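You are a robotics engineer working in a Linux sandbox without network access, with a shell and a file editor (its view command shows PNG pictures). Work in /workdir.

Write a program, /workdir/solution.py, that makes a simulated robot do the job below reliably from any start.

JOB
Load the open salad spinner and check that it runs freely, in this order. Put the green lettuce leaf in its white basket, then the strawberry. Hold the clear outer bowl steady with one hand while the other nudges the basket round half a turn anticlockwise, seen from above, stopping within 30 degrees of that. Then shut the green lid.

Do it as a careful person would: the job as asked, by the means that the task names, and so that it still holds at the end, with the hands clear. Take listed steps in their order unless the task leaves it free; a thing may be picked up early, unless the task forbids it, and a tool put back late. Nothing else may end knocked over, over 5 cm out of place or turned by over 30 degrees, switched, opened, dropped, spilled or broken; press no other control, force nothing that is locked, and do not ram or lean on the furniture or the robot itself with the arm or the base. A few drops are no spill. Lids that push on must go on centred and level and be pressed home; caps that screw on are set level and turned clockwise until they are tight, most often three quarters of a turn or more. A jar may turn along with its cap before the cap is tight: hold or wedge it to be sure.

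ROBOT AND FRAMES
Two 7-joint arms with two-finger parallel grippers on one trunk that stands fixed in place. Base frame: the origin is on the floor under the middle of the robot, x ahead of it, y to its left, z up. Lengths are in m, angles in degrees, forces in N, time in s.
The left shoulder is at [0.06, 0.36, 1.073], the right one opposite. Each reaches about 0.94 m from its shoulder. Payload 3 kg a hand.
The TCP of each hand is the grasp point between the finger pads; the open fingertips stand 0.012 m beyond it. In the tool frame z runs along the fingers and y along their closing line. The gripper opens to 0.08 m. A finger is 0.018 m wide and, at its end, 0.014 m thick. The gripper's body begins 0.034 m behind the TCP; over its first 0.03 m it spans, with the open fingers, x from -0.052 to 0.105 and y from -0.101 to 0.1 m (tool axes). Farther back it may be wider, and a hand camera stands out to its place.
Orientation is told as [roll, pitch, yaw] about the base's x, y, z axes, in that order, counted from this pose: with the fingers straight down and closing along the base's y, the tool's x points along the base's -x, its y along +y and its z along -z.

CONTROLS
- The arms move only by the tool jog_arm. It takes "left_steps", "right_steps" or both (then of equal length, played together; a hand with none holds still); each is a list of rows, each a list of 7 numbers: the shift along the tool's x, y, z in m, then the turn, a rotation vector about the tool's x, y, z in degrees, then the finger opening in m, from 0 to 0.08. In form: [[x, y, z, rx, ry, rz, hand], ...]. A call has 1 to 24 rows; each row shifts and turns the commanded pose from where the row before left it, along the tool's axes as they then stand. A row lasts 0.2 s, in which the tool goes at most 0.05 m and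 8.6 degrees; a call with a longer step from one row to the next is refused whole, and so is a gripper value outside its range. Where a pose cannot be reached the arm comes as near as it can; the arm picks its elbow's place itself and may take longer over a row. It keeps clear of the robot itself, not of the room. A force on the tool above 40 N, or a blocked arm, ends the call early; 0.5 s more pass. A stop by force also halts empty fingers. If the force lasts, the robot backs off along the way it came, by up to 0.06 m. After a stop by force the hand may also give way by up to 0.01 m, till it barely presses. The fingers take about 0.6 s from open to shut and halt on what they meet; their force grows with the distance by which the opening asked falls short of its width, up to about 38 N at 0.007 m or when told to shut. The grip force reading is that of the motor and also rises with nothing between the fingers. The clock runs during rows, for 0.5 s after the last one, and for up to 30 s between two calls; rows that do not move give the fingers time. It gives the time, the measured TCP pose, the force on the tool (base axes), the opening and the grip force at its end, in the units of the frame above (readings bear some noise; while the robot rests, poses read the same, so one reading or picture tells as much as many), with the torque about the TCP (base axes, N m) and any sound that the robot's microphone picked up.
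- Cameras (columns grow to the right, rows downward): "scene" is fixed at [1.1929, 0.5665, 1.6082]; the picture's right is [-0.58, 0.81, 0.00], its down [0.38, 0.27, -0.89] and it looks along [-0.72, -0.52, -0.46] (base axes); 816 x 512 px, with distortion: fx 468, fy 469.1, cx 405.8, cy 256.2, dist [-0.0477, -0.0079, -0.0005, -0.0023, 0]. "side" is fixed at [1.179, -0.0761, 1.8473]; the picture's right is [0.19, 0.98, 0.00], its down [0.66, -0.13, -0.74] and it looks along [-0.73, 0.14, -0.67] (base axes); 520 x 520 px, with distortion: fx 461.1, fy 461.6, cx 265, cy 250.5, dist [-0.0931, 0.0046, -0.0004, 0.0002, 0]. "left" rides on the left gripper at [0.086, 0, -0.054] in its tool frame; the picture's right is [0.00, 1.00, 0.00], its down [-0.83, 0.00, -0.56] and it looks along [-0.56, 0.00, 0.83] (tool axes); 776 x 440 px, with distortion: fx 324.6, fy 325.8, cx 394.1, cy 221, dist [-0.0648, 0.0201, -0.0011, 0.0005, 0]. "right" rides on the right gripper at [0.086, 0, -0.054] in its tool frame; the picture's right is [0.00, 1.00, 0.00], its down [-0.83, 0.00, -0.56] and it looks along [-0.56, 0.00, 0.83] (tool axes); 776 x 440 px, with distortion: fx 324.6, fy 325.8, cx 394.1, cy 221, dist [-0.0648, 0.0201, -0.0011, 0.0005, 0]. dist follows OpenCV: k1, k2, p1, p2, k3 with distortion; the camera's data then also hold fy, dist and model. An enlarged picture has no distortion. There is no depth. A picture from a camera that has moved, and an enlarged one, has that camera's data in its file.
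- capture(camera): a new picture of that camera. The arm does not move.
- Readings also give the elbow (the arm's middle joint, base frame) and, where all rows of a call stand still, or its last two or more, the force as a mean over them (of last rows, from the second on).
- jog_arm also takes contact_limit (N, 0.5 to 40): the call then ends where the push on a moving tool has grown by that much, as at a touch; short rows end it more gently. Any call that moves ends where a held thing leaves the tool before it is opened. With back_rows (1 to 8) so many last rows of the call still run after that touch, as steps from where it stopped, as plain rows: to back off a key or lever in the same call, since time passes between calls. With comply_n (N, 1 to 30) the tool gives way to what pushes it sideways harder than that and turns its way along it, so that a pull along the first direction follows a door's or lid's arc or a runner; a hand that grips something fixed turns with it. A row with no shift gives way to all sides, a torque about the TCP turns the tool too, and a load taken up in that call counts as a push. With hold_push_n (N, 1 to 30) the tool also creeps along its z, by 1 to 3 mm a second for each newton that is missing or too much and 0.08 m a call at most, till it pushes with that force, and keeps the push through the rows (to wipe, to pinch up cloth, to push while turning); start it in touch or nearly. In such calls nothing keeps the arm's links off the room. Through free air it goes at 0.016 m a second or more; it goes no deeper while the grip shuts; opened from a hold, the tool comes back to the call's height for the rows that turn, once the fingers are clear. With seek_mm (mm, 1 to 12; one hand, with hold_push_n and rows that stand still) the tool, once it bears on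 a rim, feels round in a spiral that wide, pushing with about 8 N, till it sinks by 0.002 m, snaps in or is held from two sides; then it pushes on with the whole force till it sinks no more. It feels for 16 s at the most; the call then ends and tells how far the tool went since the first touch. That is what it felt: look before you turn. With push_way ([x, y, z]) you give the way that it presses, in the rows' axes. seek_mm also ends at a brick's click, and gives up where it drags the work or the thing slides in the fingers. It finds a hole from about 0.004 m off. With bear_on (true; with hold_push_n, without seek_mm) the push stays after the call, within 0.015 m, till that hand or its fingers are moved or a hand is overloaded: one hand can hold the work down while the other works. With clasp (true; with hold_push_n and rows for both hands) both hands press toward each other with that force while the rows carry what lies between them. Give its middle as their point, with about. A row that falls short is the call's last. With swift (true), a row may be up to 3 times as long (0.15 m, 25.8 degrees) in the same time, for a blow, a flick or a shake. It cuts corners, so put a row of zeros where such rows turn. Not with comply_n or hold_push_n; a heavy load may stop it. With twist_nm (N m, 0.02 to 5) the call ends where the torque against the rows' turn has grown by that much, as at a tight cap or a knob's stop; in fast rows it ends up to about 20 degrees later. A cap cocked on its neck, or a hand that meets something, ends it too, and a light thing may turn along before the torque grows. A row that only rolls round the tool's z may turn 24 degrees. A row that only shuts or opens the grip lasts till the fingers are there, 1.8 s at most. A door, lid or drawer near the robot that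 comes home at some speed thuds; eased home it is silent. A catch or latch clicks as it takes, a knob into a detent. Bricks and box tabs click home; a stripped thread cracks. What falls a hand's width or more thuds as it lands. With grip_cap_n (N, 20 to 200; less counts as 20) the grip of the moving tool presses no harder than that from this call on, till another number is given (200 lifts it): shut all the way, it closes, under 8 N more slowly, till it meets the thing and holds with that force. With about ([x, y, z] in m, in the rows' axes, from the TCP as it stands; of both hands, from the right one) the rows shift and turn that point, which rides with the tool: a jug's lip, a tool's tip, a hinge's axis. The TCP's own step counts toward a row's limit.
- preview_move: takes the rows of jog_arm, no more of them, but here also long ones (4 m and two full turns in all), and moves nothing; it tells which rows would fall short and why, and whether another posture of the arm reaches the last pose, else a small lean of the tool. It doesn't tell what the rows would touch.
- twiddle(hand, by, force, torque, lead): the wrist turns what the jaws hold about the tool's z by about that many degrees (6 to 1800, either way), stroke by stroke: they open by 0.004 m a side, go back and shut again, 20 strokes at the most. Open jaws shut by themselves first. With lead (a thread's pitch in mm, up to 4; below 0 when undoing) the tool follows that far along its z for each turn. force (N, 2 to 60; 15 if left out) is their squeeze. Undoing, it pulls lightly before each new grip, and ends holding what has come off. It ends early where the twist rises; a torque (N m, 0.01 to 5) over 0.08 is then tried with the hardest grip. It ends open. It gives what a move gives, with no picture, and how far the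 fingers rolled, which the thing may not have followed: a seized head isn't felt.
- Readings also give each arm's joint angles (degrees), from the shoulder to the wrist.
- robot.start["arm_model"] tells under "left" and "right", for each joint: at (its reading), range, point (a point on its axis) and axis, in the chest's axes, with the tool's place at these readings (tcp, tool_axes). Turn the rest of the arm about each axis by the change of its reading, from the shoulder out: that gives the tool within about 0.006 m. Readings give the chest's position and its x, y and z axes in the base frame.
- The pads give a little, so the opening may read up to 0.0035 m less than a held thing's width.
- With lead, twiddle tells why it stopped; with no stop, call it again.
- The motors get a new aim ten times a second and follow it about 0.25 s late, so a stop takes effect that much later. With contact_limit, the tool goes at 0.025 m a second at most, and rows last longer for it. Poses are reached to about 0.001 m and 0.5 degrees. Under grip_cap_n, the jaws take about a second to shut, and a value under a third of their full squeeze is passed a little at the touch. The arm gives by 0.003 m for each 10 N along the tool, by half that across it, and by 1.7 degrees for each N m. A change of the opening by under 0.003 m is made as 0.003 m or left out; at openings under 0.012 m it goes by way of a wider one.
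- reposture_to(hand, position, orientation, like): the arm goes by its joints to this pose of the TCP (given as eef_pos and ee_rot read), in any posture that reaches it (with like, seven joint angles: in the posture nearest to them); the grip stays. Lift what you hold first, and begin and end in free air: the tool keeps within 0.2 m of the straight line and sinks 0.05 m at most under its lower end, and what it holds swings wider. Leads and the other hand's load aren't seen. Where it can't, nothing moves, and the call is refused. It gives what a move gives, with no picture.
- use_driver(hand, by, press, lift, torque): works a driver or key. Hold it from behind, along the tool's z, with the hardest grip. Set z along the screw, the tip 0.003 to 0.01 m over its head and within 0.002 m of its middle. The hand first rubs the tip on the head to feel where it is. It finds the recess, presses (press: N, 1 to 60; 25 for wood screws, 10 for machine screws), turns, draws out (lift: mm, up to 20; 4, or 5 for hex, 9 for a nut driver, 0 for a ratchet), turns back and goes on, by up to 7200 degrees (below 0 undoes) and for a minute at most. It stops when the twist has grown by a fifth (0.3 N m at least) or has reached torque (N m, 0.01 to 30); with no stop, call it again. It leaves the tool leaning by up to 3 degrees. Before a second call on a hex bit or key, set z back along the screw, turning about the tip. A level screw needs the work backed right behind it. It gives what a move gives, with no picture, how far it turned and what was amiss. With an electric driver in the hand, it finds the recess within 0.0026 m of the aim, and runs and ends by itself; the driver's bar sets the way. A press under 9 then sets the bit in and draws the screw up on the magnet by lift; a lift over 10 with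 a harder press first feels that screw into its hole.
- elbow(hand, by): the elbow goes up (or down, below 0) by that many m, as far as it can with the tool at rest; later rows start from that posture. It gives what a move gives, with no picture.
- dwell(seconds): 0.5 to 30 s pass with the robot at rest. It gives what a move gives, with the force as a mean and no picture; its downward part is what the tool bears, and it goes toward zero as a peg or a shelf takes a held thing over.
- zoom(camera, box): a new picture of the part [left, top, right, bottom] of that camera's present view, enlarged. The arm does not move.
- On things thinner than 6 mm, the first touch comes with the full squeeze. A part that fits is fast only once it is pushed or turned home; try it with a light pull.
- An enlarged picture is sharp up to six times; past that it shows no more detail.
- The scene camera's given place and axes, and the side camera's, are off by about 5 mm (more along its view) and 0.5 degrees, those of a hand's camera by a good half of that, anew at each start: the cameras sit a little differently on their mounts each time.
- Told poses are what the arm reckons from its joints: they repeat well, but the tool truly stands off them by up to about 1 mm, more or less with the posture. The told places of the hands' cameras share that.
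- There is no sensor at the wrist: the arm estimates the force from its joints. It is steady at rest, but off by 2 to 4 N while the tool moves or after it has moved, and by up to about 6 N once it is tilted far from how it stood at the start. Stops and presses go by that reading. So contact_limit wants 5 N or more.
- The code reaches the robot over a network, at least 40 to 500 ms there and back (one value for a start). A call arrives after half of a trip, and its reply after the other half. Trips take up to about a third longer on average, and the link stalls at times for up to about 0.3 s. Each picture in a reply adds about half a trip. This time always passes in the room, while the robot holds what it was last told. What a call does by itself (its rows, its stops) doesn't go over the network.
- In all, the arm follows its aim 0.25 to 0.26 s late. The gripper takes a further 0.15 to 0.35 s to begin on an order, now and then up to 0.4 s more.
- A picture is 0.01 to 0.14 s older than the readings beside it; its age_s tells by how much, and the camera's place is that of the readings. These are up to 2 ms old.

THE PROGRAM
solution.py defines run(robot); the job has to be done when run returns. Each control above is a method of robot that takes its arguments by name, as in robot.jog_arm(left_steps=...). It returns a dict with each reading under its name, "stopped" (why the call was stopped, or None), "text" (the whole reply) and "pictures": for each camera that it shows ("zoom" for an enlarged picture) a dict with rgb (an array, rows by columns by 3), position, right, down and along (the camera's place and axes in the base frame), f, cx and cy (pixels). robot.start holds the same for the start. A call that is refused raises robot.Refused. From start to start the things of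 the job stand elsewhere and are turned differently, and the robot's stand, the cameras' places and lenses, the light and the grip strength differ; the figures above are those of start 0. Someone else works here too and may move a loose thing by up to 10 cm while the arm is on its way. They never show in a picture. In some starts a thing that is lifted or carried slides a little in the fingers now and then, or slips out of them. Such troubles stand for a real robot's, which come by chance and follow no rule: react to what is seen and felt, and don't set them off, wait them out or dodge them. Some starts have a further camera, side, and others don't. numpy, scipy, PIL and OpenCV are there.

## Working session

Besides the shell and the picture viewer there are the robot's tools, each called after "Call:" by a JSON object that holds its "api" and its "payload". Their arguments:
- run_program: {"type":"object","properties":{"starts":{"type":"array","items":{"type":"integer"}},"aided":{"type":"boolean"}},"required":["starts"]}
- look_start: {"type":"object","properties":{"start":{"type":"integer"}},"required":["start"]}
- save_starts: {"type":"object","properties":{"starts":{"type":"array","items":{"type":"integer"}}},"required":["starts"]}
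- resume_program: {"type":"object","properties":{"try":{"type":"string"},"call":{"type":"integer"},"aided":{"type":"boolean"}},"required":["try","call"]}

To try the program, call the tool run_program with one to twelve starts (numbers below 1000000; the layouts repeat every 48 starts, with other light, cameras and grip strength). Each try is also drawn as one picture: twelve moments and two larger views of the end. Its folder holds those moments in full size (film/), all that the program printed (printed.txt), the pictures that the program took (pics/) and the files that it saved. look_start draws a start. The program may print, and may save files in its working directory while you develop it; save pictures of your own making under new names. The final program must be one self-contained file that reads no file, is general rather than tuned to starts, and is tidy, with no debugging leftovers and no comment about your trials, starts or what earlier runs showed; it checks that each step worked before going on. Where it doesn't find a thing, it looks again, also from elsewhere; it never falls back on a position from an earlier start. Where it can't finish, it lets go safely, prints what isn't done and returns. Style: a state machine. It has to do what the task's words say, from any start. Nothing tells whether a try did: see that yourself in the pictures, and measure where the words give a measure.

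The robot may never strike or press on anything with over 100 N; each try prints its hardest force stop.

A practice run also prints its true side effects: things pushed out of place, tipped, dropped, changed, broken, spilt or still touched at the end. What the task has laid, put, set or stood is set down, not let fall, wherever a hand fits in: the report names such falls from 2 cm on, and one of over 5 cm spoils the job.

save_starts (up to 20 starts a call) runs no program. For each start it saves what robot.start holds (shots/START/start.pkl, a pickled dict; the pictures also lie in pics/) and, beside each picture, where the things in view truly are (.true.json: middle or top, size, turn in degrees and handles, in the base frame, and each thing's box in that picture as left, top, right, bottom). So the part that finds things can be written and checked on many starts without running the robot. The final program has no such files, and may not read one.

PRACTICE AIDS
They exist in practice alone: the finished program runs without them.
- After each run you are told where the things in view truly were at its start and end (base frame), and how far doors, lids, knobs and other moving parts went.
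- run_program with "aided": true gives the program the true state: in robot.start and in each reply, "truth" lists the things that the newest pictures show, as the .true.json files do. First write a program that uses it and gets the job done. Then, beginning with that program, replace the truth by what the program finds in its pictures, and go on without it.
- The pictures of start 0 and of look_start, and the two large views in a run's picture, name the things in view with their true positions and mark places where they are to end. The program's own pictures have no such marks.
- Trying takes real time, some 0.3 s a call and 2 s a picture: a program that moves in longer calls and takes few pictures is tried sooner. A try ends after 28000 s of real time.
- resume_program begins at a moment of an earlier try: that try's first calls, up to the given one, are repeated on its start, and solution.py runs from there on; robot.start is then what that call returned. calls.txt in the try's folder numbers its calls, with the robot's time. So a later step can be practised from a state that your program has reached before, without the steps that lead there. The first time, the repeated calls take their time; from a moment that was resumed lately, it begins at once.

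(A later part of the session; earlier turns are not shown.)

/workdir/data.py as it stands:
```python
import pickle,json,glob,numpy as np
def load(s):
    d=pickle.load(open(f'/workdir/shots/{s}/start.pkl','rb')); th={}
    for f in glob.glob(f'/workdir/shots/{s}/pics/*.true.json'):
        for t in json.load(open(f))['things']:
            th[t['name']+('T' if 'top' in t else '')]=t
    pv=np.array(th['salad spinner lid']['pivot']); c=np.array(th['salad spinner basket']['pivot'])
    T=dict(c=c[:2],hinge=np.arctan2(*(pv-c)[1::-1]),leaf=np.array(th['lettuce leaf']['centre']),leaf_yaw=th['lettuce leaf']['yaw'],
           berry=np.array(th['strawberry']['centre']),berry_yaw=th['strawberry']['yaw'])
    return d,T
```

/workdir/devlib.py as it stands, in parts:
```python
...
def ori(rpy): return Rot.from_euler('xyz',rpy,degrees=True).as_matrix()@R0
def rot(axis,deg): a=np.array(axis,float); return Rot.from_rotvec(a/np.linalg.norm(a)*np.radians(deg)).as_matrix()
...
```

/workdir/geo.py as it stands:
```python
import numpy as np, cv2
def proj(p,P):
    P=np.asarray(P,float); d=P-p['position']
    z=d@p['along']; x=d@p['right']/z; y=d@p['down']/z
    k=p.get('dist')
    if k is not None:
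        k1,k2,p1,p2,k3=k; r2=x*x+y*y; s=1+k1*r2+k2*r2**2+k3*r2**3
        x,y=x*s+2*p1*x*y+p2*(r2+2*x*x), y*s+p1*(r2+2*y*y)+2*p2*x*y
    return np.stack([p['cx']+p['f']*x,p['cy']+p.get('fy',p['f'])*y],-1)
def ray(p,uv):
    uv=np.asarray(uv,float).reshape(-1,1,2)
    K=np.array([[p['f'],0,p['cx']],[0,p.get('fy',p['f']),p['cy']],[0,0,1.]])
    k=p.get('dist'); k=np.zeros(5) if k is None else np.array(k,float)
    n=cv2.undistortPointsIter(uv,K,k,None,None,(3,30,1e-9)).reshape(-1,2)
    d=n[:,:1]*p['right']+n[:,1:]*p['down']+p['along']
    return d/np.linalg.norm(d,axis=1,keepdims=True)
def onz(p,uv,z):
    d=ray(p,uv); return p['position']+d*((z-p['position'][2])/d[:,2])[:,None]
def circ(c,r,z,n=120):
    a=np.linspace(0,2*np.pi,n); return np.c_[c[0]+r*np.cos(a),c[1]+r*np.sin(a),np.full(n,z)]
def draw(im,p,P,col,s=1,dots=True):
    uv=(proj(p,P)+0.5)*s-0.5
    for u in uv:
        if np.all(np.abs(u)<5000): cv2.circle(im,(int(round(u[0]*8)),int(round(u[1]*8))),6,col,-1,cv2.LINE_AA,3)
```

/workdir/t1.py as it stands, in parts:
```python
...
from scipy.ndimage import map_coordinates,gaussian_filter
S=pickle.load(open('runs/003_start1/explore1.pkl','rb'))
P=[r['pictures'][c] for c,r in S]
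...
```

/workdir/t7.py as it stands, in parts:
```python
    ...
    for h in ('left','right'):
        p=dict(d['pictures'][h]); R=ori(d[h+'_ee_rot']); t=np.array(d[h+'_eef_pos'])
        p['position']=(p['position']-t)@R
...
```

View /workdir/tmp/a.png

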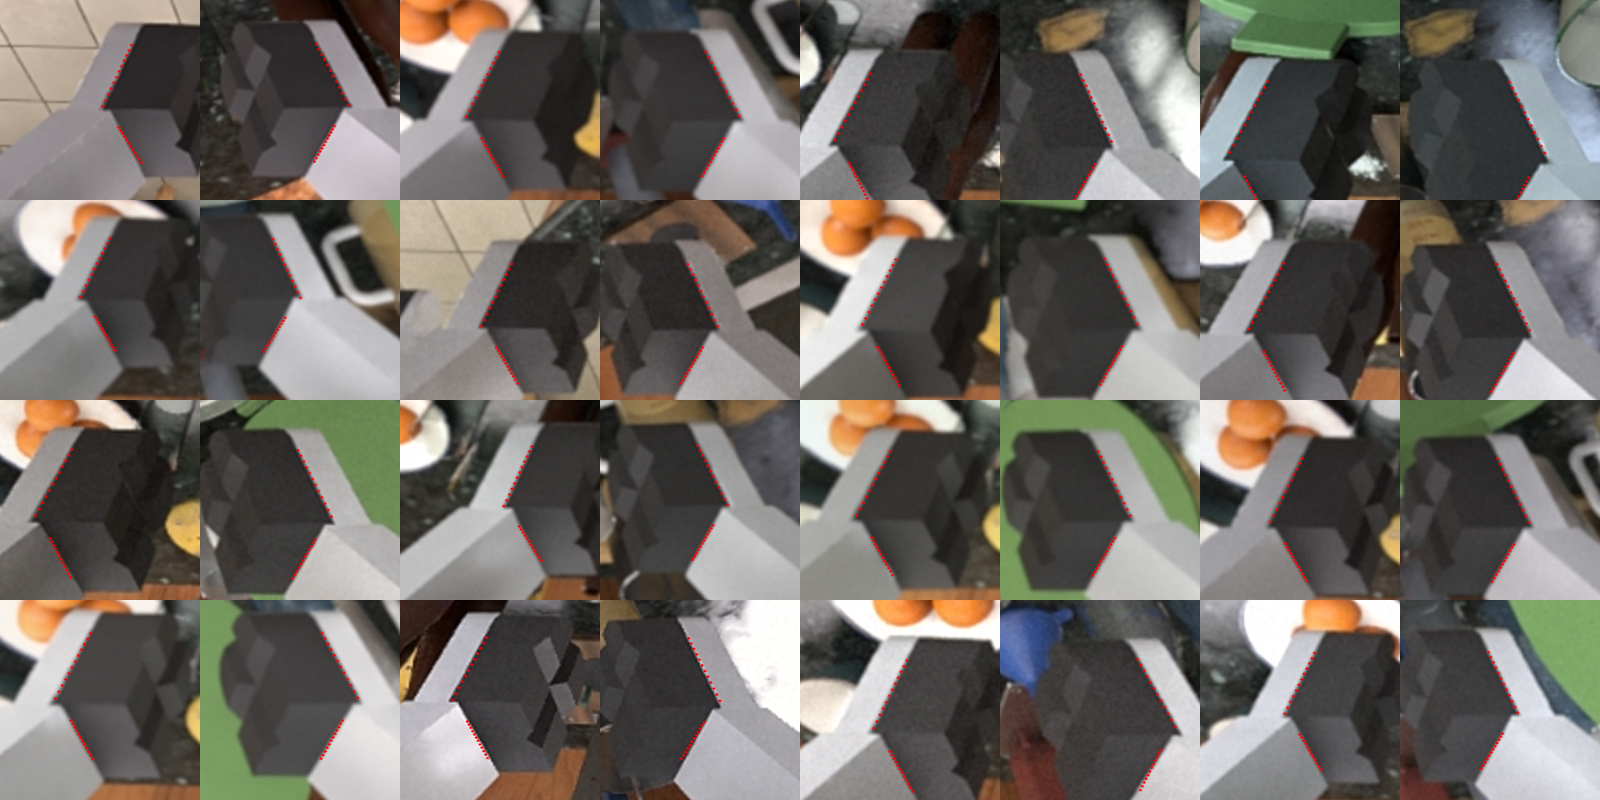

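```bash
cd /workdir; cat > t8.py <<'E'
import pickle,cv2,numpy as np
from geo import *; from data import load
def frame(c,hd,a=105):
    u=-np.array([np.cos(hd),np.sin(hd),0]); Z=np.array([0,0,1.]); a=np.radians(a)
    return np.array([*c,1.026])-u*.135, np.cos(a)*u+np.sin(a)*Z, np.cross(Z,u), -np.sin(a)*u+np.cos(a)*Z
def rect(p,O,ea,eb,ra,rb,res=.0005):
    A,B=np.meshgrid(np.arange(*ra,res),np.arange(*rb,res)); uv=proj(p,O+A[...,None]*ea+B[...,None]*eb).astype(np.float32)
    im=cv2.remap(p['rgb'][:,:,::-1].copy(),uv[...,0],uv[...,1],cv2.INTER_CUBIC)
    for v in np.arange(np.ceil(ra[0]/.02)*.02,ra[1]-.001,.02): x=int(round((v-ra[0])/res)); im[::4,x]=(0,255,255); cv2.putText(im,'%d'%round(v*1000),(x-12,10),0,.35,(255,255,255))
    for v in np.arange(np.ceil(rb[0]/.02)*.02,rb[1]-.001,.02): y=int(round((v-rb[0])/res)); im[y,::4]=(0,255,255); cv2.putText(im,'%d'%round(v*1000),(0,y),0,.35,(255,255,255))
    return im
S=pickle.load(open('runs/003_start1/explore1.pkl','rb')); P=[r['pictures'][c] for c,r in S]
O,er,el,en=frame([.706,.12],0)
a=rect(P[1],O-en*.006,el,er,(-.14,.14),(-.03,.31))
ims=[a]
for s,c in((10,'scene'),(15,'side'),(20,'left')):
    d,T=load(s); O,er,el,en=frame(T['c'],T['hinge']); ims.append(rect(d['pictures'][c],O,en,er,(-.04,.14),(-.03,.31)))
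cv2.imwrite('tmp/a.png',np.hstack(ims))
E
python3 t8.py
```

```text
(no output)
```

View /workdir/tmp/a.png

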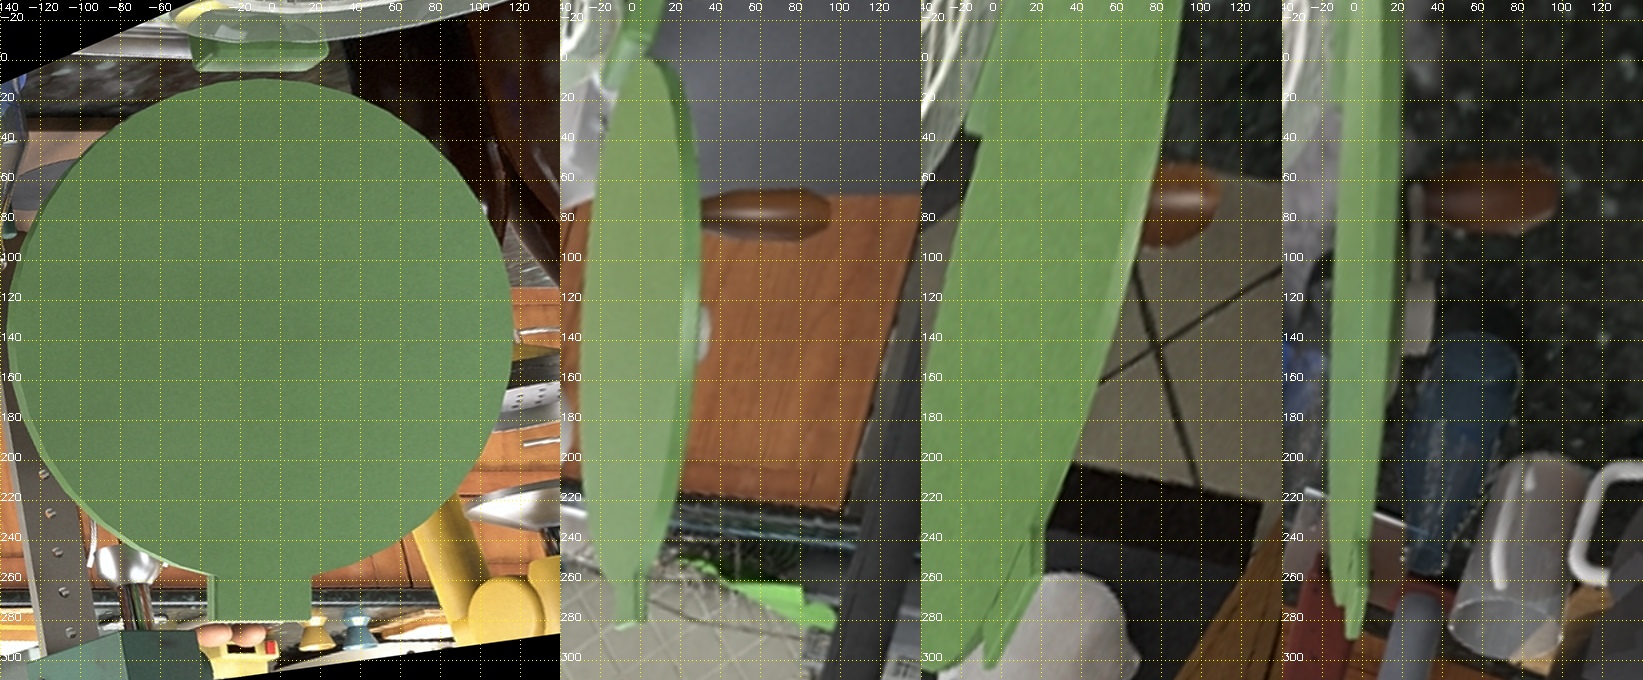

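```bash
cd /workdir; cat > t9.py <<'E'
import cv2,numpy as np
from geo import *; from data import load
from t8 import frame
out={k:[] for k in('lid','leaf','berry','bowl')}
for s in range(24):
    d,T=load(s); O,er,el,en=frame(T['c'],T['hinge'])
    for c,p in d['pictures'].items():
        hsv=cv2.cvtColor(cv2.GaussianBlur(p['rgb'],(3,3),0),cv2.COLOR_RGB2HSV_FULL).astype(float)
        hsv[...,0]*=360/256
        w=p['position'][:2]-T['c']; w/=np.linalg.norm(w)
        for k,P in (('lid',O+er*.135),('leaf',T['leaf']),('berry',T['berry']),('bowl',np.r_[T['c']+w*.105,.925])):
            u=proj(p,P).round().astype(int)
            if (P-p['position'])@p['along']<.05 or not(8<u[0]<hsv.shape[1]-8 and 8<u[1]<hsv.shape[0]-8): continue
            W=hsv[u[1]-4:u[1]+5,u[0]-4:u[0]+5].reshape(-1,3)
            if k in('leaf','berry'): W=W[np.argsort(-W[:,1]*W[:,2])[:20]]
            W[:,0]=(W[:,0]+60)%360-60
            out[k].append(np.median(W,0))
for k,v in out.items():
    v=np.array(v); print(k,len(v)); print(np.percentile(v,[0,3,10,25,50,75,90,97,100],axis=0).T.round())
E
python3 t9.py
```

```text
lid 95
[[  0.  19.  84.  90.  94.  98. 101. 111. 225.]
 [  3.  12.  75.  90.  98. 102. 107. 109. 112.]
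 [ 61.  64.  98. 113. 124. 150. 163. 180. 192.]]
leaf 96
[[ 72.  74.  77.  80.  82.  84.  89.  95. 132.]
 [ 29.  77. 100. 112. 119. 125. 132. 137. 147.]
 [124. 146. 171. 184. 201. 220. 232. 239. 243.]]
berry 95
[[ -3.  -2.   0.   0.   1.   4.  17.  93. 101.]
 [ 53.  73. 109. 162. 172. 183. 194. 199. 218.]
 [ 72.  97. 114. 140. 152. 165. 178. 201. 214.]]
bowl 96
[[  6.  19.  63.  79.  86.  97. 114. 131. 162.]
 [  6.  27.  30.  35.  39.  44.  48.  83. 191.]
 [ 35.  80.  90.  98. 110. 125. 142. 156. 189.]]
```

```bash
mkdir -p /workdir/src; cd /workdir/src; cat > a_base.py <<'E'
"""Load a salad spinner, turn its basket half a turn while holding the bowl, and shut the lid.

The job is a state machine (class Job).  It rests on a model of the spinner that is fitted to the
pictures, and on a model of the arms with which every move is checked before it is made.
Lengths are in metres and angles in radians, unless a name or a comment says otherwise.
"""
from dataclasses import dataclass, replace

import cv2
import numpy as np
from scipy.ndimage import map_coordinates
from scipy.spatial.transform import Rotation

HANDS = ("left", "right")
X, Y, Z = np.eye(3)
FINGERS_DOWN = np.diag([-1.0, 1.0, -1.0])
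rad = np.radians

# Heights in the base frame and sizes of the things.
COUNTER_Z = 0.900
FLOOR_Z = 0.916                       # the basket's floor
RING_R, RING_Z = 0.1045, 1.0133       # the basket's top ring
RIM_R, RIM_Z = 0.1225, 1.020          # the middle of the bowl's wall, at its rim
HINGE_R, HINGE_Z = 0.135, 1.026
LID_R, LID_HALF, LID_OPEN = 0.125, 0.005, rad(105)
TAB_END, TAB_WIDTH = 0.283, 0.050     # the lid's tab: its end from the hinge, and its width
FINGERTIP, FINGER_HALF = 0.0115, 0.009


@dataclass(frozen=True)
class Food:
    name: str
    length: float
    width: float
    height: float


LEAF = Food("lettuce leaf", 0.088, 0.043, 0.009)
BERRY = Food("strawberry", 0.034, 0.031, 0.029)


class Trouble(Exception):
    """A step did not work as planned."""


# ---------------------------------------------------------------- geometry

def norm(v):
    return np.sqrt(np.einsum("...i,...i->...", v, v))


def unit(v):
    return v / (norm(v)[..., None] + 1e-12)


def wrap(angle):
    return (angle + np.pi) % (2 * np.pi) - np.pi


def heading(angle):
    """The level unit vector at this angle from the base's x."""
    return np.stack([np.cos(angle), np.sin(angle), np.zeros_like(angle)], -1)


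def turn(axis, angle):
    """Rotation matrices about one unit axis."""
    k = np.cross(axis, np.eye(3)).T
    angle = np.asarray(angle)[..., None, None]
    return np.eye(3) + np.sin(angle) * k + (1 - np.cos(angle)) * (k @ k)


def apply(rot, v):
    return np.einsum("...ij,...j->...i", rot, v)


def grid(*axes):
    return np.stack(np.meshgrid(*axes, indexing="ij"), -1).reshape(-1, len(axes))


def to_segment(points, a, b):
    a, way = np.asarray(a), np.subtract(b, a)
    along = np.clip((points - a) @ way / (way @ way), 0, 1)
    return norm(points - a - along[..., None] * way)


def to_box(*excess):
    """Signed distance to a box, from how far a point lies outside it along each axis."""
    outside = np.sqrt(sum(np.maximum(e, 0) ** 2 for e in excess))
    return outside + np.minimum(np.maximum.reduce(excess), 0)


def lid_frame(centre, facing, angle):
    """Hinge point, and the axes from hinge to tab, along the hinge and out of the lid's top."""
    out, angle = heading(facing), np.asarray(angle)[..., None]
    hinge = centre + HINGE_R * out + HINGE_Z * Z
    radial = np.sin(angle) * Z - np.cos(angle) * out
    return hinge, radial, np.cross(out, Z), np.cos(angle) * Z + np.sin(angle) * out


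@dataclass(frozen=True)
class Spinner:
    centre: np.ndarray                # the basket's axis, at z = 0
    facing: float                     # the direction from there to the hinge
    lid: float = LID_OPEN

    def frame(self, angle=None):
        return lid_frame(self.centre, self.facing, self.lid if angle is None else angle)

    def to_bowl(self, points):
        d = points - self.centre
        section = np.stack([np.hypot(d[..., 0], d[..., 1]), d[..., 2]], -1)
        outer = to_segment(section, (0.099, COUNTER_Z), (RIM_R, RIM_Z - 0.003))
        inner = to_segment(section, (0.084, FLOOR_Z), (RING_R, RING_Z - 0.003))
        return np.minimum(outer, inner) - 0.003

    def to_lid(self, points, angle=None):
        """Distance to the lid with its hinge, tab and crank."""
        hinge, *axes = self.frame(angle)
        r, s, n = (np.einsum("...i,...i->...", points - hinge, axis) for axis in axes)
        s, from_middle = np.abs(s), np.hypot(r - HINGE_R, s)
        return np.minimum.reduce([
            to_box(from_middle - LID_R, np.abs(n) - LID_HALF - 0.001),
            to_box(np.abs(r - HINGE_R) - (TAB_END - HINGE_R), s - TAB_WIDTH / 2, np.abs(n) - LID_HALF),
            to_box(np.hypot(r, n) - 0.018, s - 0.033),
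            to_box(np.abs(r - 0.11) - 0.048, s - 0.022, np.abs(n - 0.017) - 0.016),
            to_box(np.hypot(r - 0.075, s) - 0.018, np.abs(n - 0.05) - 0.05)])

    def outlines(self):
        """Point sets whose hulls cover the opaque green parts, with some room to spare."""
        hinge, *axes = self.frame()
        a = np.linspace(0, 2 * np.pi, 24)
        disc = np.c_[HINGE_R + (LID_R + 0.008) * np.cos(a), (LID_R + 0.008) * np.sin(a), 0 * a]
        parts = (np.r_[disc + 0.012 * Z, disc - 0.012 * Z],
                 grid((0.25, TAB_END + 0.012), (-0.036, 0.036), (-0.014, 0.014)),
                 grid((-0.034, 0.02), (-0.042, 0.042), (-0.024, 0.024)))
        return [hinge + part @ np.array(axes) for part in parts]


E
cat > b_vision.py <<'E'
# ---------------------------------------------------------------- vision

# Where the dark pad meets the light finger, on the open finger at +y (tool frame).
PAD_EDGES = np.array([[[0.0062, 0.05074, 0.0072], [0.0062, 0.05082, -0.0036]],
                      [[0.0062, 0.04724, -0.0068], [0.0062, 0.04224, -0.0118]]])


class View:
    """One picture with its camera and the colour maps drawn from it."""

    def __init__(self, picture, shift=0.0, fixed=False):
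        self.position = np.asarray(picture["position"]) + shift
        self.axes = np.array([picture[k] for k in ("right", "down", "along")])
        self.focal = np.array([picture["f"], picture.get("fy", picture["f"])])
        self.middle = np.array([picture["cx"], picture["cy"]])
        self.dist = np.array(picture.get("dist", np.zeros(5)), float)
        self.fixed = fixed
        self.rgb = cv2.GaussianBlur(np.asarray(picture["rgb"], np.float32), (0, 0), 0.7)
        hue, saturation, value = cv2.split(cv2.cvtColor(self.rgb, cv2.COLOR_RGB2HSV))
        self.light = np.log(self.rgb.min(2) + 15)
        self.green = (np.clip((32 - np.abs(hue - 94)) / 6, 0, 1) * np.clip((saturation - 0.2) / 0.12, 0, 1)
                      * np.clip((value - 35) / 20, 0, 1))
        self.leafy = (np.abs(hue - 88) < 26) & (saturation > 0.3) & (value > 70)
        self.red = ((hue < 9) | (hue > 340)) & (saturation > 0.5) & (value > 50)

    def project(self, points):
        """Pixel places of points; those out of the lens's field land far outside the picture."""
        d = (points - self.position) @ self.axes.T
        depth = np.maximum(d[..., 2], 1e-3)
        x, y = d[..., 0] / depth, d[..., 1] / depth
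        r2 = np.minimum(x * x + y * y, 2.5)
        k1, k2, p1, p2, k3 = self.dist
        scale = 1 + r2 * (k1 + r2 * (k2 + r2 * k3))
        inside = r2 < 2.5
        bent = np.stack([x * scale + inside * (2 * p1 * x * y + p2 * (r2 + 2 * x * x)),
                         y * scale + inside * (2 * p2 * x * y + p1 * (r2 + 2 * y * y))], -1)
        return np.clip(self.middle + self.focal * bent, -2e4, 2e4)

    def rays(self, pixels):
        """Directions through pixels, of unit depth."""
        matrix = np.array([[self.focal[0], 0, self.middle[0]], [0, self.focal[1], self.middle[1]], [0, 0, 1]])
        flat = cv2.undistortPoints(np.asarray(pixels, float).reshape(-1, 1, 2), matrix, self.dist)[:, 0]
        return np.c_[flat, np.ones(len(flat))] @ self.axes

    def shows(self, pixels):
        return ((pixels > 1) & (pixels < np.array(self.light.shape[::-1]) - 2)).all(-1)

    @staticmethod
    def sample(image, pixels):
        return map_coordinates(image, [pixels[..., 1], pixels[..., 0]], output=np.float32, order=1, mode="nearest")

    def across(self, points, tangents):
        """Pixel places of points on a curve, and the curve's unit normals in the picture."""
        pixels = self.project(points)
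        way = unit(self.project(points + 1e-3 * tangents) - pixels)
        return pixels, np.stack([way[..., 1], -way[..., 0]], -1)

    def pixels_for(self, size, points):
        return np.maximum(size * self.focal[0] / norm(points - self.position), 1.5)[..., None]


def climb(score, start, spans, rounds, count=7):
    """The best point of score, by ever finer grids round the best one so far."""
    best, spans = np.array(start, float), np.array(spans, float)
    for _ in range(rounds):
        tried = best + grid(*(np.linspace(-s, s, count) for s in spans))
        values = score(tried)
        best, spans = tried[np.argmax(values)], spans * 3 / count
    return best, values.max()


def mount_error(picture, position, rot):
    """How far a hand's camera sits from its told place (tool axes), from the look of the open fingers."""
    view = View(picture)
    along = np.linspace(0, 1, 10)[:, None, None]
    edge = (PAD_EDGES[:, 0] + along * np.diff(PAD_EDGES, axis=1)[:, 0]).reshape(-1, 3)
    way = np.tile(unit(np.diff(PAD_EDGES, axis=1)[:, 0]), (10, 1))
    points, tangents = (np.r_[v, v * (1, -1, 1)] for v in (edge, way))
    side = np.sign(points[:, 1:2])

    def score(shifts):
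        pixels, normal = view.across(position + (points - shifts[:, None]) @ rot.T, tangents @ rot.T)
        step = (view.sample(view.light, pixels + 1.2 * side * normal)
                - view.sample(view.light, pixels - 1.2 * side * normal))
        return np.tanh(step / 0.6).mean(1)

    rough, _ = climb(score, np.zeros(3), [0.009] * 3, 1, count=31)
    shift, value = climb(score, rough, [0.0008] * 3, 3)
    return shift if value > 0.45 else np.zeros(3)


def ring_score(view, centres, width=0.0038):
    """How well a thin white ring shows round each of these axes."""
    a = np.linspace(0, 2 * np.pi, 72, endpoint=False)
    points = centres[:, None] + RING_R * heading(a) + RING_Z * Z
    pixels, normal = view.across(points, heading(a + np.pi / 2))
    aside = normal * view.pixels_for(width, points)
    on, before, after = (view.sample(view.light, pixels + k * aside) for k in (0, -1, 1))
    return (np.tanh((on - np.maximum(before, after)) / 0.25).clip(0) * view.shows(pixels)).mean(1)


def lid_score(view, centres, facings, angles, width=0.004):
    """How well the edge of a green disc shows, for each of these places of the lid."""
    hinge, radial, lateral, top = (v[..., None, :] for v in lid_frame(centres, facings, angles))
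    a = np.linspace(0.25, 2 * np.pi - 0.25, 48)[:, None]
    middle, out = hinge + HINGE_R * radial, np.cos(a) * radial + np.sin(a) * lateral
    sight = middle + LID_R * out - view.position
    face = -np.sign((sight * out).sum(-1) * (sight * top).sum(-1))[..., None]
    points = middle + LID_R * out + face * LID_HALF * top
    pixels, normal = view.across(points, np.cos(a) * lateral - np.sin(a) * radial)
    normal *= np.sign(((pixels - view.project(middle)) * normal).sum(-1))[..., None]
    score = 0
    for k in (0.5, 1.0):
        aside = k * normal * view.pixels_for(width, points)
        score = score + view.sample(view.green, pixels - aside) - view.sample(view.green, pixels + aside)
    return (score / 2 * view.shows(pixels)).mean(-1)


def fit_spinner(views, guess, span, swing):
    """The spinner's place near a guess that suits the pictures best, and its score."""
    def score(tried, width):
        centres = tried * (1, 1, 0)
        return sum((0.5 if view.fixed else 1.0) * (lid_score(view, centres, tried[:, 2], guess.lid, width)
                                                   + 2 * ring_score(view, centres)) for view in views)

    best, _ = climb(lambda t: score(t, span / 2), [*guess.centre[:2], guess.facing], [span, span, swing], 2)
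    best, value = climb(lambda t: score(t, 0.004), best, [span / 3, span / 3, swing / 3], 3)
    return Spinner(best * (1, 1, 0), wrap(best[2]), guess.lid), value


def find_spinner(views):
    """Search the whole workspace for the open spinner.  Gives it with its score."""
    hinge, radial, _, _ = lid_frame(np.zeros(3), 0.0, LID_OPEN)
    setback, _, height = hinge + HINGE_R * radial
    middles = grid(np.arange(0.1, 1.2, 0.02), np.arange(-1.0, 1.0, 0.02), [height])
    votes = sum(view.sample(view.green, view.project(middles)) * view.shows(view.project(middles)) for view in views)
    middles = middles[votes >= min(0.5 * votes.max(), 1.5)][:1500]
    facings = np.tile(np.linspace(-np.pi, np.pi, 30, endpoint=False), len(middles))
    centres = np.repeat(middles, 30, 0) * (1, 1, 0) - setback * heading(facings)
    scores = sum(lid_score(view, centres, facings, LID_OPEN, 0.025) for view in views)
    fits = []
    for _ in range(4):
        i = np.argmax(scores)
        fits.append(fit_spinner(views, Spinner(centres[i], facings[i]), 0.03, rad(10)))
        scores[norm(centres - centres[i]) < 0.06] = -np.inf
    return max(fits, key=lambda fit: fit[1])


def centre_on_ring(view, spinner):
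    """The basket's axis from a close picture, or None where the ring does not show well."""
    score = lambda tried: ring_score(view, np.c_[tried, np.zeros(len(tried))])
    rough, _ = climb(score, spinner.centre[:2], [0.018] * 2, 1, count=25)
    best, value = climb(score, rough, [0.002] * 2, 3)
    return np.r_[best, 0] if value > 0.15 else None


@dataclass(frozen=True)
class Sighting:
    position: np.ndarray
    axis: float                       # the direction of the thing's length
    weight: float


def hidden_by_lid(view, spinner):
    mask = np.zeros(view.light.shape, np.uint8)
    for part in spinner.outlines():
        part = part[(part - view.position) @ view.axes[2] > 0.01]
        if len(part) > 2:
            cv2.fillConvexPoly(mask, cv2.convexHull(view.project(part).astype(np.int32)), 1)
    return mask > 0


def sightings(view, food, spinner, ground=COUNTER_Z):
    """Patches of the picture that have this food's colour, and about its size if they lie on the ground."""
    hidden = hidden_by_lid(view, spinner)
    mask = (view.leafy & ~hidden if food is LEAF else view.red).astype(np.uint8)
    mask = cv2.morphologyEx(cv2.morphologyEx(mask, cv2.MORPH_CLOSE, np.ones((3, 3))), cv2.MORPH_OPEN, np.ones((2, 2)))
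    count, labels, stats, _ = cv2.connectedComponentsWithStats(mask)
    near_lid = cv2.dilate(hidden.astype(np.uint8), np.ones((3, 3))) > 0
    found = []
    for label in np.flatnonzero(stats[:, cv2.CC_STAT_AREA] >= 20)[1:]:
        rows, columns = np.nonzero(labels == label)
        pixels = np.c_[columns, rows] - 0.5
        rays = view.rays(pixels)
        if unit(rays)[:, 2].max() > -0.05:
            continue
        depth = (ground + food.height / 2 - view.position[2]) / rays[:, 2]
        if food is LEAF:
            points = view.position + depth[:, None] * rays
            position = np.average(points, 0, depth ** 3)
            spread, axes = np.linalg.eigh(np.cov(points[:, :2].T, aweights=depth ** 3))
            misfit = np.log(4 * np.sqrt(spread + 1e-9) / (food.width, food.length)) / (0.35, 0.25)
            axis = np.arctan2(axes[1, 1], axes[0, 1])
        else:
            solid = norm(rays) ** -3 / view.focal.prod()
            sight = unit(np.average(unit(rays), 0, solid))
            distance = (ground + food.height / 2 - view.position[2]) / sight[2]
            position, axis = view.position + distance * sight, 0.0
            outline = 4 * np.sqrt(np.linalg.eigvalsh(np.cov(unit(rays).T))[1:] + 1e-9)
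            sizes = np.r_[2 * np.sqrt(solid.sum() / np.pi), outline] * distance
            misfit = np.log(sizes / (0.029, 0.027, 0.032)) / 0.3
        cut = near_lid[rows, columns].any() or not view.shows(pixels).all()
        weight = np.exp(-0.5 * (misfit ** 2).sum()) * (0.5 if cut else 1.0)
        if weight > 0.02 and position[0] > 0.1 and norm(position[:2]) < 1.25:
            found.append(Sighting(position, axis, weight))
    return found


def find_food(views, food, spinner):
    """The place on the counter where most pictures agree that the food lies, or None."""
    seen = [(s, view) for view in views for s in sightings(view, food, spinner)]
    best = None
    for one, _ in seen:
        group = [(s, view) for s, view in seen if norm(s.position - one.position) < 0.04]
        support = sum(s.weight for s, _ in group) + 0.3 * (len({id(view) for _, view in group}) - 1)
        if support > 0.3 and (best is None or support > best.weight):
            trust = np.array([s.weight * ((view.position - s.position)[2] / norm(view.position - s.position) ** 2) ** 2
                              * (0.3 if view.fixed else 1.0) for s, view in group])
            axis = np.angle(trust @ np.exp(2j * np.array([s.axis for s, _ in group]))) / 2
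            best = Sighting(np.average([s.position for s, _ in group], 0, trust), axis, support)
    return best


E
cd ..; cat > t10.py <<'E'
import sys,time
exec(open('src/a_base.py').read()+open('src/b_vision.py').read())
from data import load
from devlib import ori
for s in range(24):
    d,T=load(s); t0=time.time(); views={}
    for c,p in d['pictures'].items():
        if c in HANDS:
            R=ori(d[c+'_ee_rot']); e=mount_error(p,np.array(d[c+'_eef_pos']),R); views[c]=View(p,R@e)
        else: views[c]=View(p,fixed=True)
    t1=time.time(); out=[]
    for names in (['scene','left','right'],['scene']):
        V=[views[n] for n in names]
        sp,val=find_spinner(V); out.append('sp %s %.1f sc %.2f'%(((sp.centre[:2]-T['c'])*1000).round(),np.degrees(wrap(sp.facing-T['hinge'])),val))
        if len(names)==1: continue
        t2=time.time()
        for f,k in((LEAF,'leaf'),(BERRY,'berry')):
            b=find_food(V,f,sp)
            false=[(n,round(x.weight,2)) for n in views for x in sightings(views[n],f,sp) if norm(x.position-T[k])>.04]
            out.append('%s NONE'%k if b is None else '%s %s %s w %.1f %s'%(k,((b.position-T[k])[:2]*1000).round(),round(np.degrees(wrap(2*(b.axis-rad(T['leaf_yaw']+90))))/2) if f is LEAF else '',b.weight,[(n,float(w)) for n,w in false] or ''))
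    print(s,' | '.join(out),'t %.1f %.1f'%(t1-t0,t2-t1),flush=True)
E
python3 t10.py
```

```text
0 sp [ 2. -1.] -0.2 sc 2.44 | leaf [3. 3.] 3 w 2.4  | berry [4. 1.]  w 2.1  | sp [4. 2.] -0.7 sc 1.03 t 0.7 0.7
1 sp [-1. -4.] 1.0 sc 2.34 | leaf [ 2. -1.] -3 w 3.0  | berry [-2. -0.]  w 3.3  | sp [3. 6.] 0.0 sc 0.90 t 0.6 1.0
2 sp [-3. -0.] 0.1 sc 2.35 | leaf [ 2. -1.] -3 w 2.9  | berry [-1. -1.]  w 3.0  | sp [ 5. -0.] -0.3 sc 0.81 t 0.6 0.8
3 sp [2. 0.] -0.5 sc 2.40 | leaf [-2.  5.] 0 w 2.9  | berry [ 3. -2.]  w 2.4  | sp [4. 3.] -0.8 sc 0.95 t 0.6 0.7
4 sp [ 1. -2.] 0.3 sc 1.56 | leaf [ 0. -5.] 1 w 3.0  | berry [-3. -2.]  w 1.1  | sp [-5. -6.] -1.4 sc 0.54 t 0.6 0.7
5 sp [ 2. -2.] -0.1 sc 2.55 | leaf [5. 2.] -2 w 3.1  | berry NONE | sp [ 5. -1.] 0.1 sc 0.90 t 0.6 0.8
6 sp [-5. -0.] -0.5 sc 1.98 | leaf NONE | berry [-1.  3.]  w 2.6  | sp [8. 6.] 1.9 sc 0.56 t 0.5 0.7
7 sp [5. 3.] 1.0 sc 2.18 | leaf [ 7. -1.] -4 w 2.5  | berry [2. 2.]  w 1.0  | sp [6. 2.] 0.9 sc 0.94 t 0.6 0.8
8 sp [-0.  1.] -0.2 sc 2.33 | leaf [ 1. -3.] 3 w 2.8  | berry [4. 4.]  w 1.7 [('scene', 0.04)] | sp [16.  3.] 0.0 sc 0.56 t 0.6 0.7
9 sp [-3. -1.] 0.3 sc 2.44 | leaf [ 1. -2.] 3 w 3.1  | berry [-2. -3.]  w 3.4  | sp [ 8. 10.] 1.3 sc 0.65 t 0.5 0.9
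10 sp [ 1. -2.] -0.4 sc 3.11 | leaf [ 1. -3.] 1 w 1.8  | berry [6. 0.]  w 1.8 [('scene', 0.15)] | sp [-2. -5.] -0.5 sc 0.77 t 0.5 0.6
11 sp [-1. -1.] 0.5 sc 2.59 | leaf [-2.  3.] -3 w 2.0  | berry [ 3. -4.]  w 1.9  | sp [ -9. -16.] 1.1 sc 0.77 t 0.5 0.7
12 sp [ 2. -2.] -0.4 sc 2.74 | leaf [ 4. -3.] 2 w 1.9  | berry [ 8. -5.]  w 1.3  | sp [-0. -0.] -0.2 sc 0.66 t 0.5 0.7
13 sp [2. 1.] 0.2 sc 2.37 | leaf [ 1. -0.] -4 w 2.7  | berry [10. -1.]  w 2.0 [('scene', 0.56)] | sp [22.  2.] -0.2 sc 0.76 t 0.6 0.6
14 sp [4. 0.] 0.1 sc 2.17 | leaf [-1. -1.] 0 w 2.6  | berry [ 3. -2.]  w 1.0  | sp [ 8. -2.] -0.1 sc 1.04 t 0.5 0.7
15 sp [ 1. -0.] -0.8 sc 3.33 | leaf [0. 3.] 0 w 3.0  | berry [3. 5.]  w 1.4  | sp [12.  1.] 0.6 sc 0.93 t 0.6 0.7
16 sp [-3. -3.] 0.5 sc 3.00 | leaf [-3. -5.] 1 w 3.0  | berry [-2. -4.]  w 3.3  | sp [ -7. -11.] 0.6 sc 0.94 t 0.5 0.8
17 sp [-2.  0.] -1.0 sc 2.39 | leaf [-1.  2.] 0 w 2.9  | berry NONE | sp [-4. 10.] -0.5 sc 0.38 t 0.5 0.8
18 sp [-0.  1.] 0.4 sc 1.91 | leaf [5. 4.] 4 w 2.9  | berry [1. 1.]  w 1.5  | sp [ 5. -4.] -0.5 sc 0.82 t 0.6 0.9
19 sp [ 3. -0.] -0.1 sc 2.26 | leaf [ 6. -2.] 4 w 1.9  | berry [5. 2.]  w 3.2  | sp [ 5. -6.] -0.7 sc 0.82 t 0.6 0.8
20 sp [-3. -1.] 0.3 sc 2.85 | leaf [-2. -2.] 3 w 3.0  | berry [-2.  9.]  w 1.1  | sp [-368.  247.] -83.5 sc 0.20 t 0.6 0.7
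21 sp [-2.  0.] 0.0 sc 2.88 | leaf [4. 4.] -2 w 2.9  | berry NONE | sp [ 5. -9.] 1.4 sc 0.54 t 0.5 0.8
22 sp [-2. -2.] -0.1 sc 3.08 | leaf [ 4. -3.] -3 w 2.9  | berry [0. 3.]  w 1.5  | sp [  8. -17.] 1.2 sc 0.89 t 0.6 0.7
23 sp [1. 1.] -0.5 sc 1.73 | leaf [ 5. -4.] -1 w 2.8  | berry [ 4. -9.]  w 1.5  | sp [  9. -15.] -5.1 sc 0.58 t 0.5 0.9
```

```bash
cd /workdir; ls -la; ls src runs shots | head -100
```

```text
total 100
drwxr-xr-x  8 agent agent 4096 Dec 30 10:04 .
drwxr-xr-x 22 root  root  4096 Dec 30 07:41 ..
-rw-r--r--  1 agent agent  620 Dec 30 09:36 data.py
-rw-r--r--  1 agent agent 2712 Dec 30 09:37 devlib.py
-rw-r--r--  1 agent agent 1429 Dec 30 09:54 exp.py
-rw-r--r--  1 agent agent 1178 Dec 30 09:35 geo.py
drwxr-xr-x  2 agent agent 4096 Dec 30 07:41 pics
drwxr-xr-x  8 agent agent 4096 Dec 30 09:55 runs
drwxr-xr-x 26 agent agent 4096 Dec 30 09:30 shots
-rw-r--r--  1 agent agent  609 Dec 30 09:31 show_truth.py
-rw-r--r--  1 agent agent 4141 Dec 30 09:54 solution.py
drwxr-xr-x  2 agent agent 4096 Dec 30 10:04 src
drwxr-xr-x  3 agent agent 4096 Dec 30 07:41 start0
-rw-r--r--  1 agent agent 1302 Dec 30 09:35 t1.py
-rw-r--r--  1 agent agent 1233 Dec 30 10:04 t10.py
-rw-r--r--  1 agent agent  836 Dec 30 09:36 t2.py
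-rw-r--r--  1 agent agent 1502 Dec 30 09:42 t3.py
-rw-r--r--  1 agent agent  946 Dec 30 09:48 t4.py
-rw-r--r--  1 agent agent 2154 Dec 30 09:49 t5.py
-rw-r--r--  1 agent agent 1248 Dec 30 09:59 t6.py
-rw-r--r--  1 agent agent 2972 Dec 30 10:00 t7.py
-rw-r--r--  1 agent agent 1281 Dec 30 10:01 t8.py
-rw-r--r--  1 agent agent 1045 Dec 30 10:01 t9.py
drwxr-xr-x  2 agent agent 4096 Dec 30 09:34 tmp
runs:
003_start1
004_start0
005_start1
006_start1
007_start0
007_start14

shots:
0
1
10
11
12
13
14
15
16
17
18
19
2
20
21
22
23
3
4
5
6
7
8
9

src:
a_base.py
b_vision.py
```

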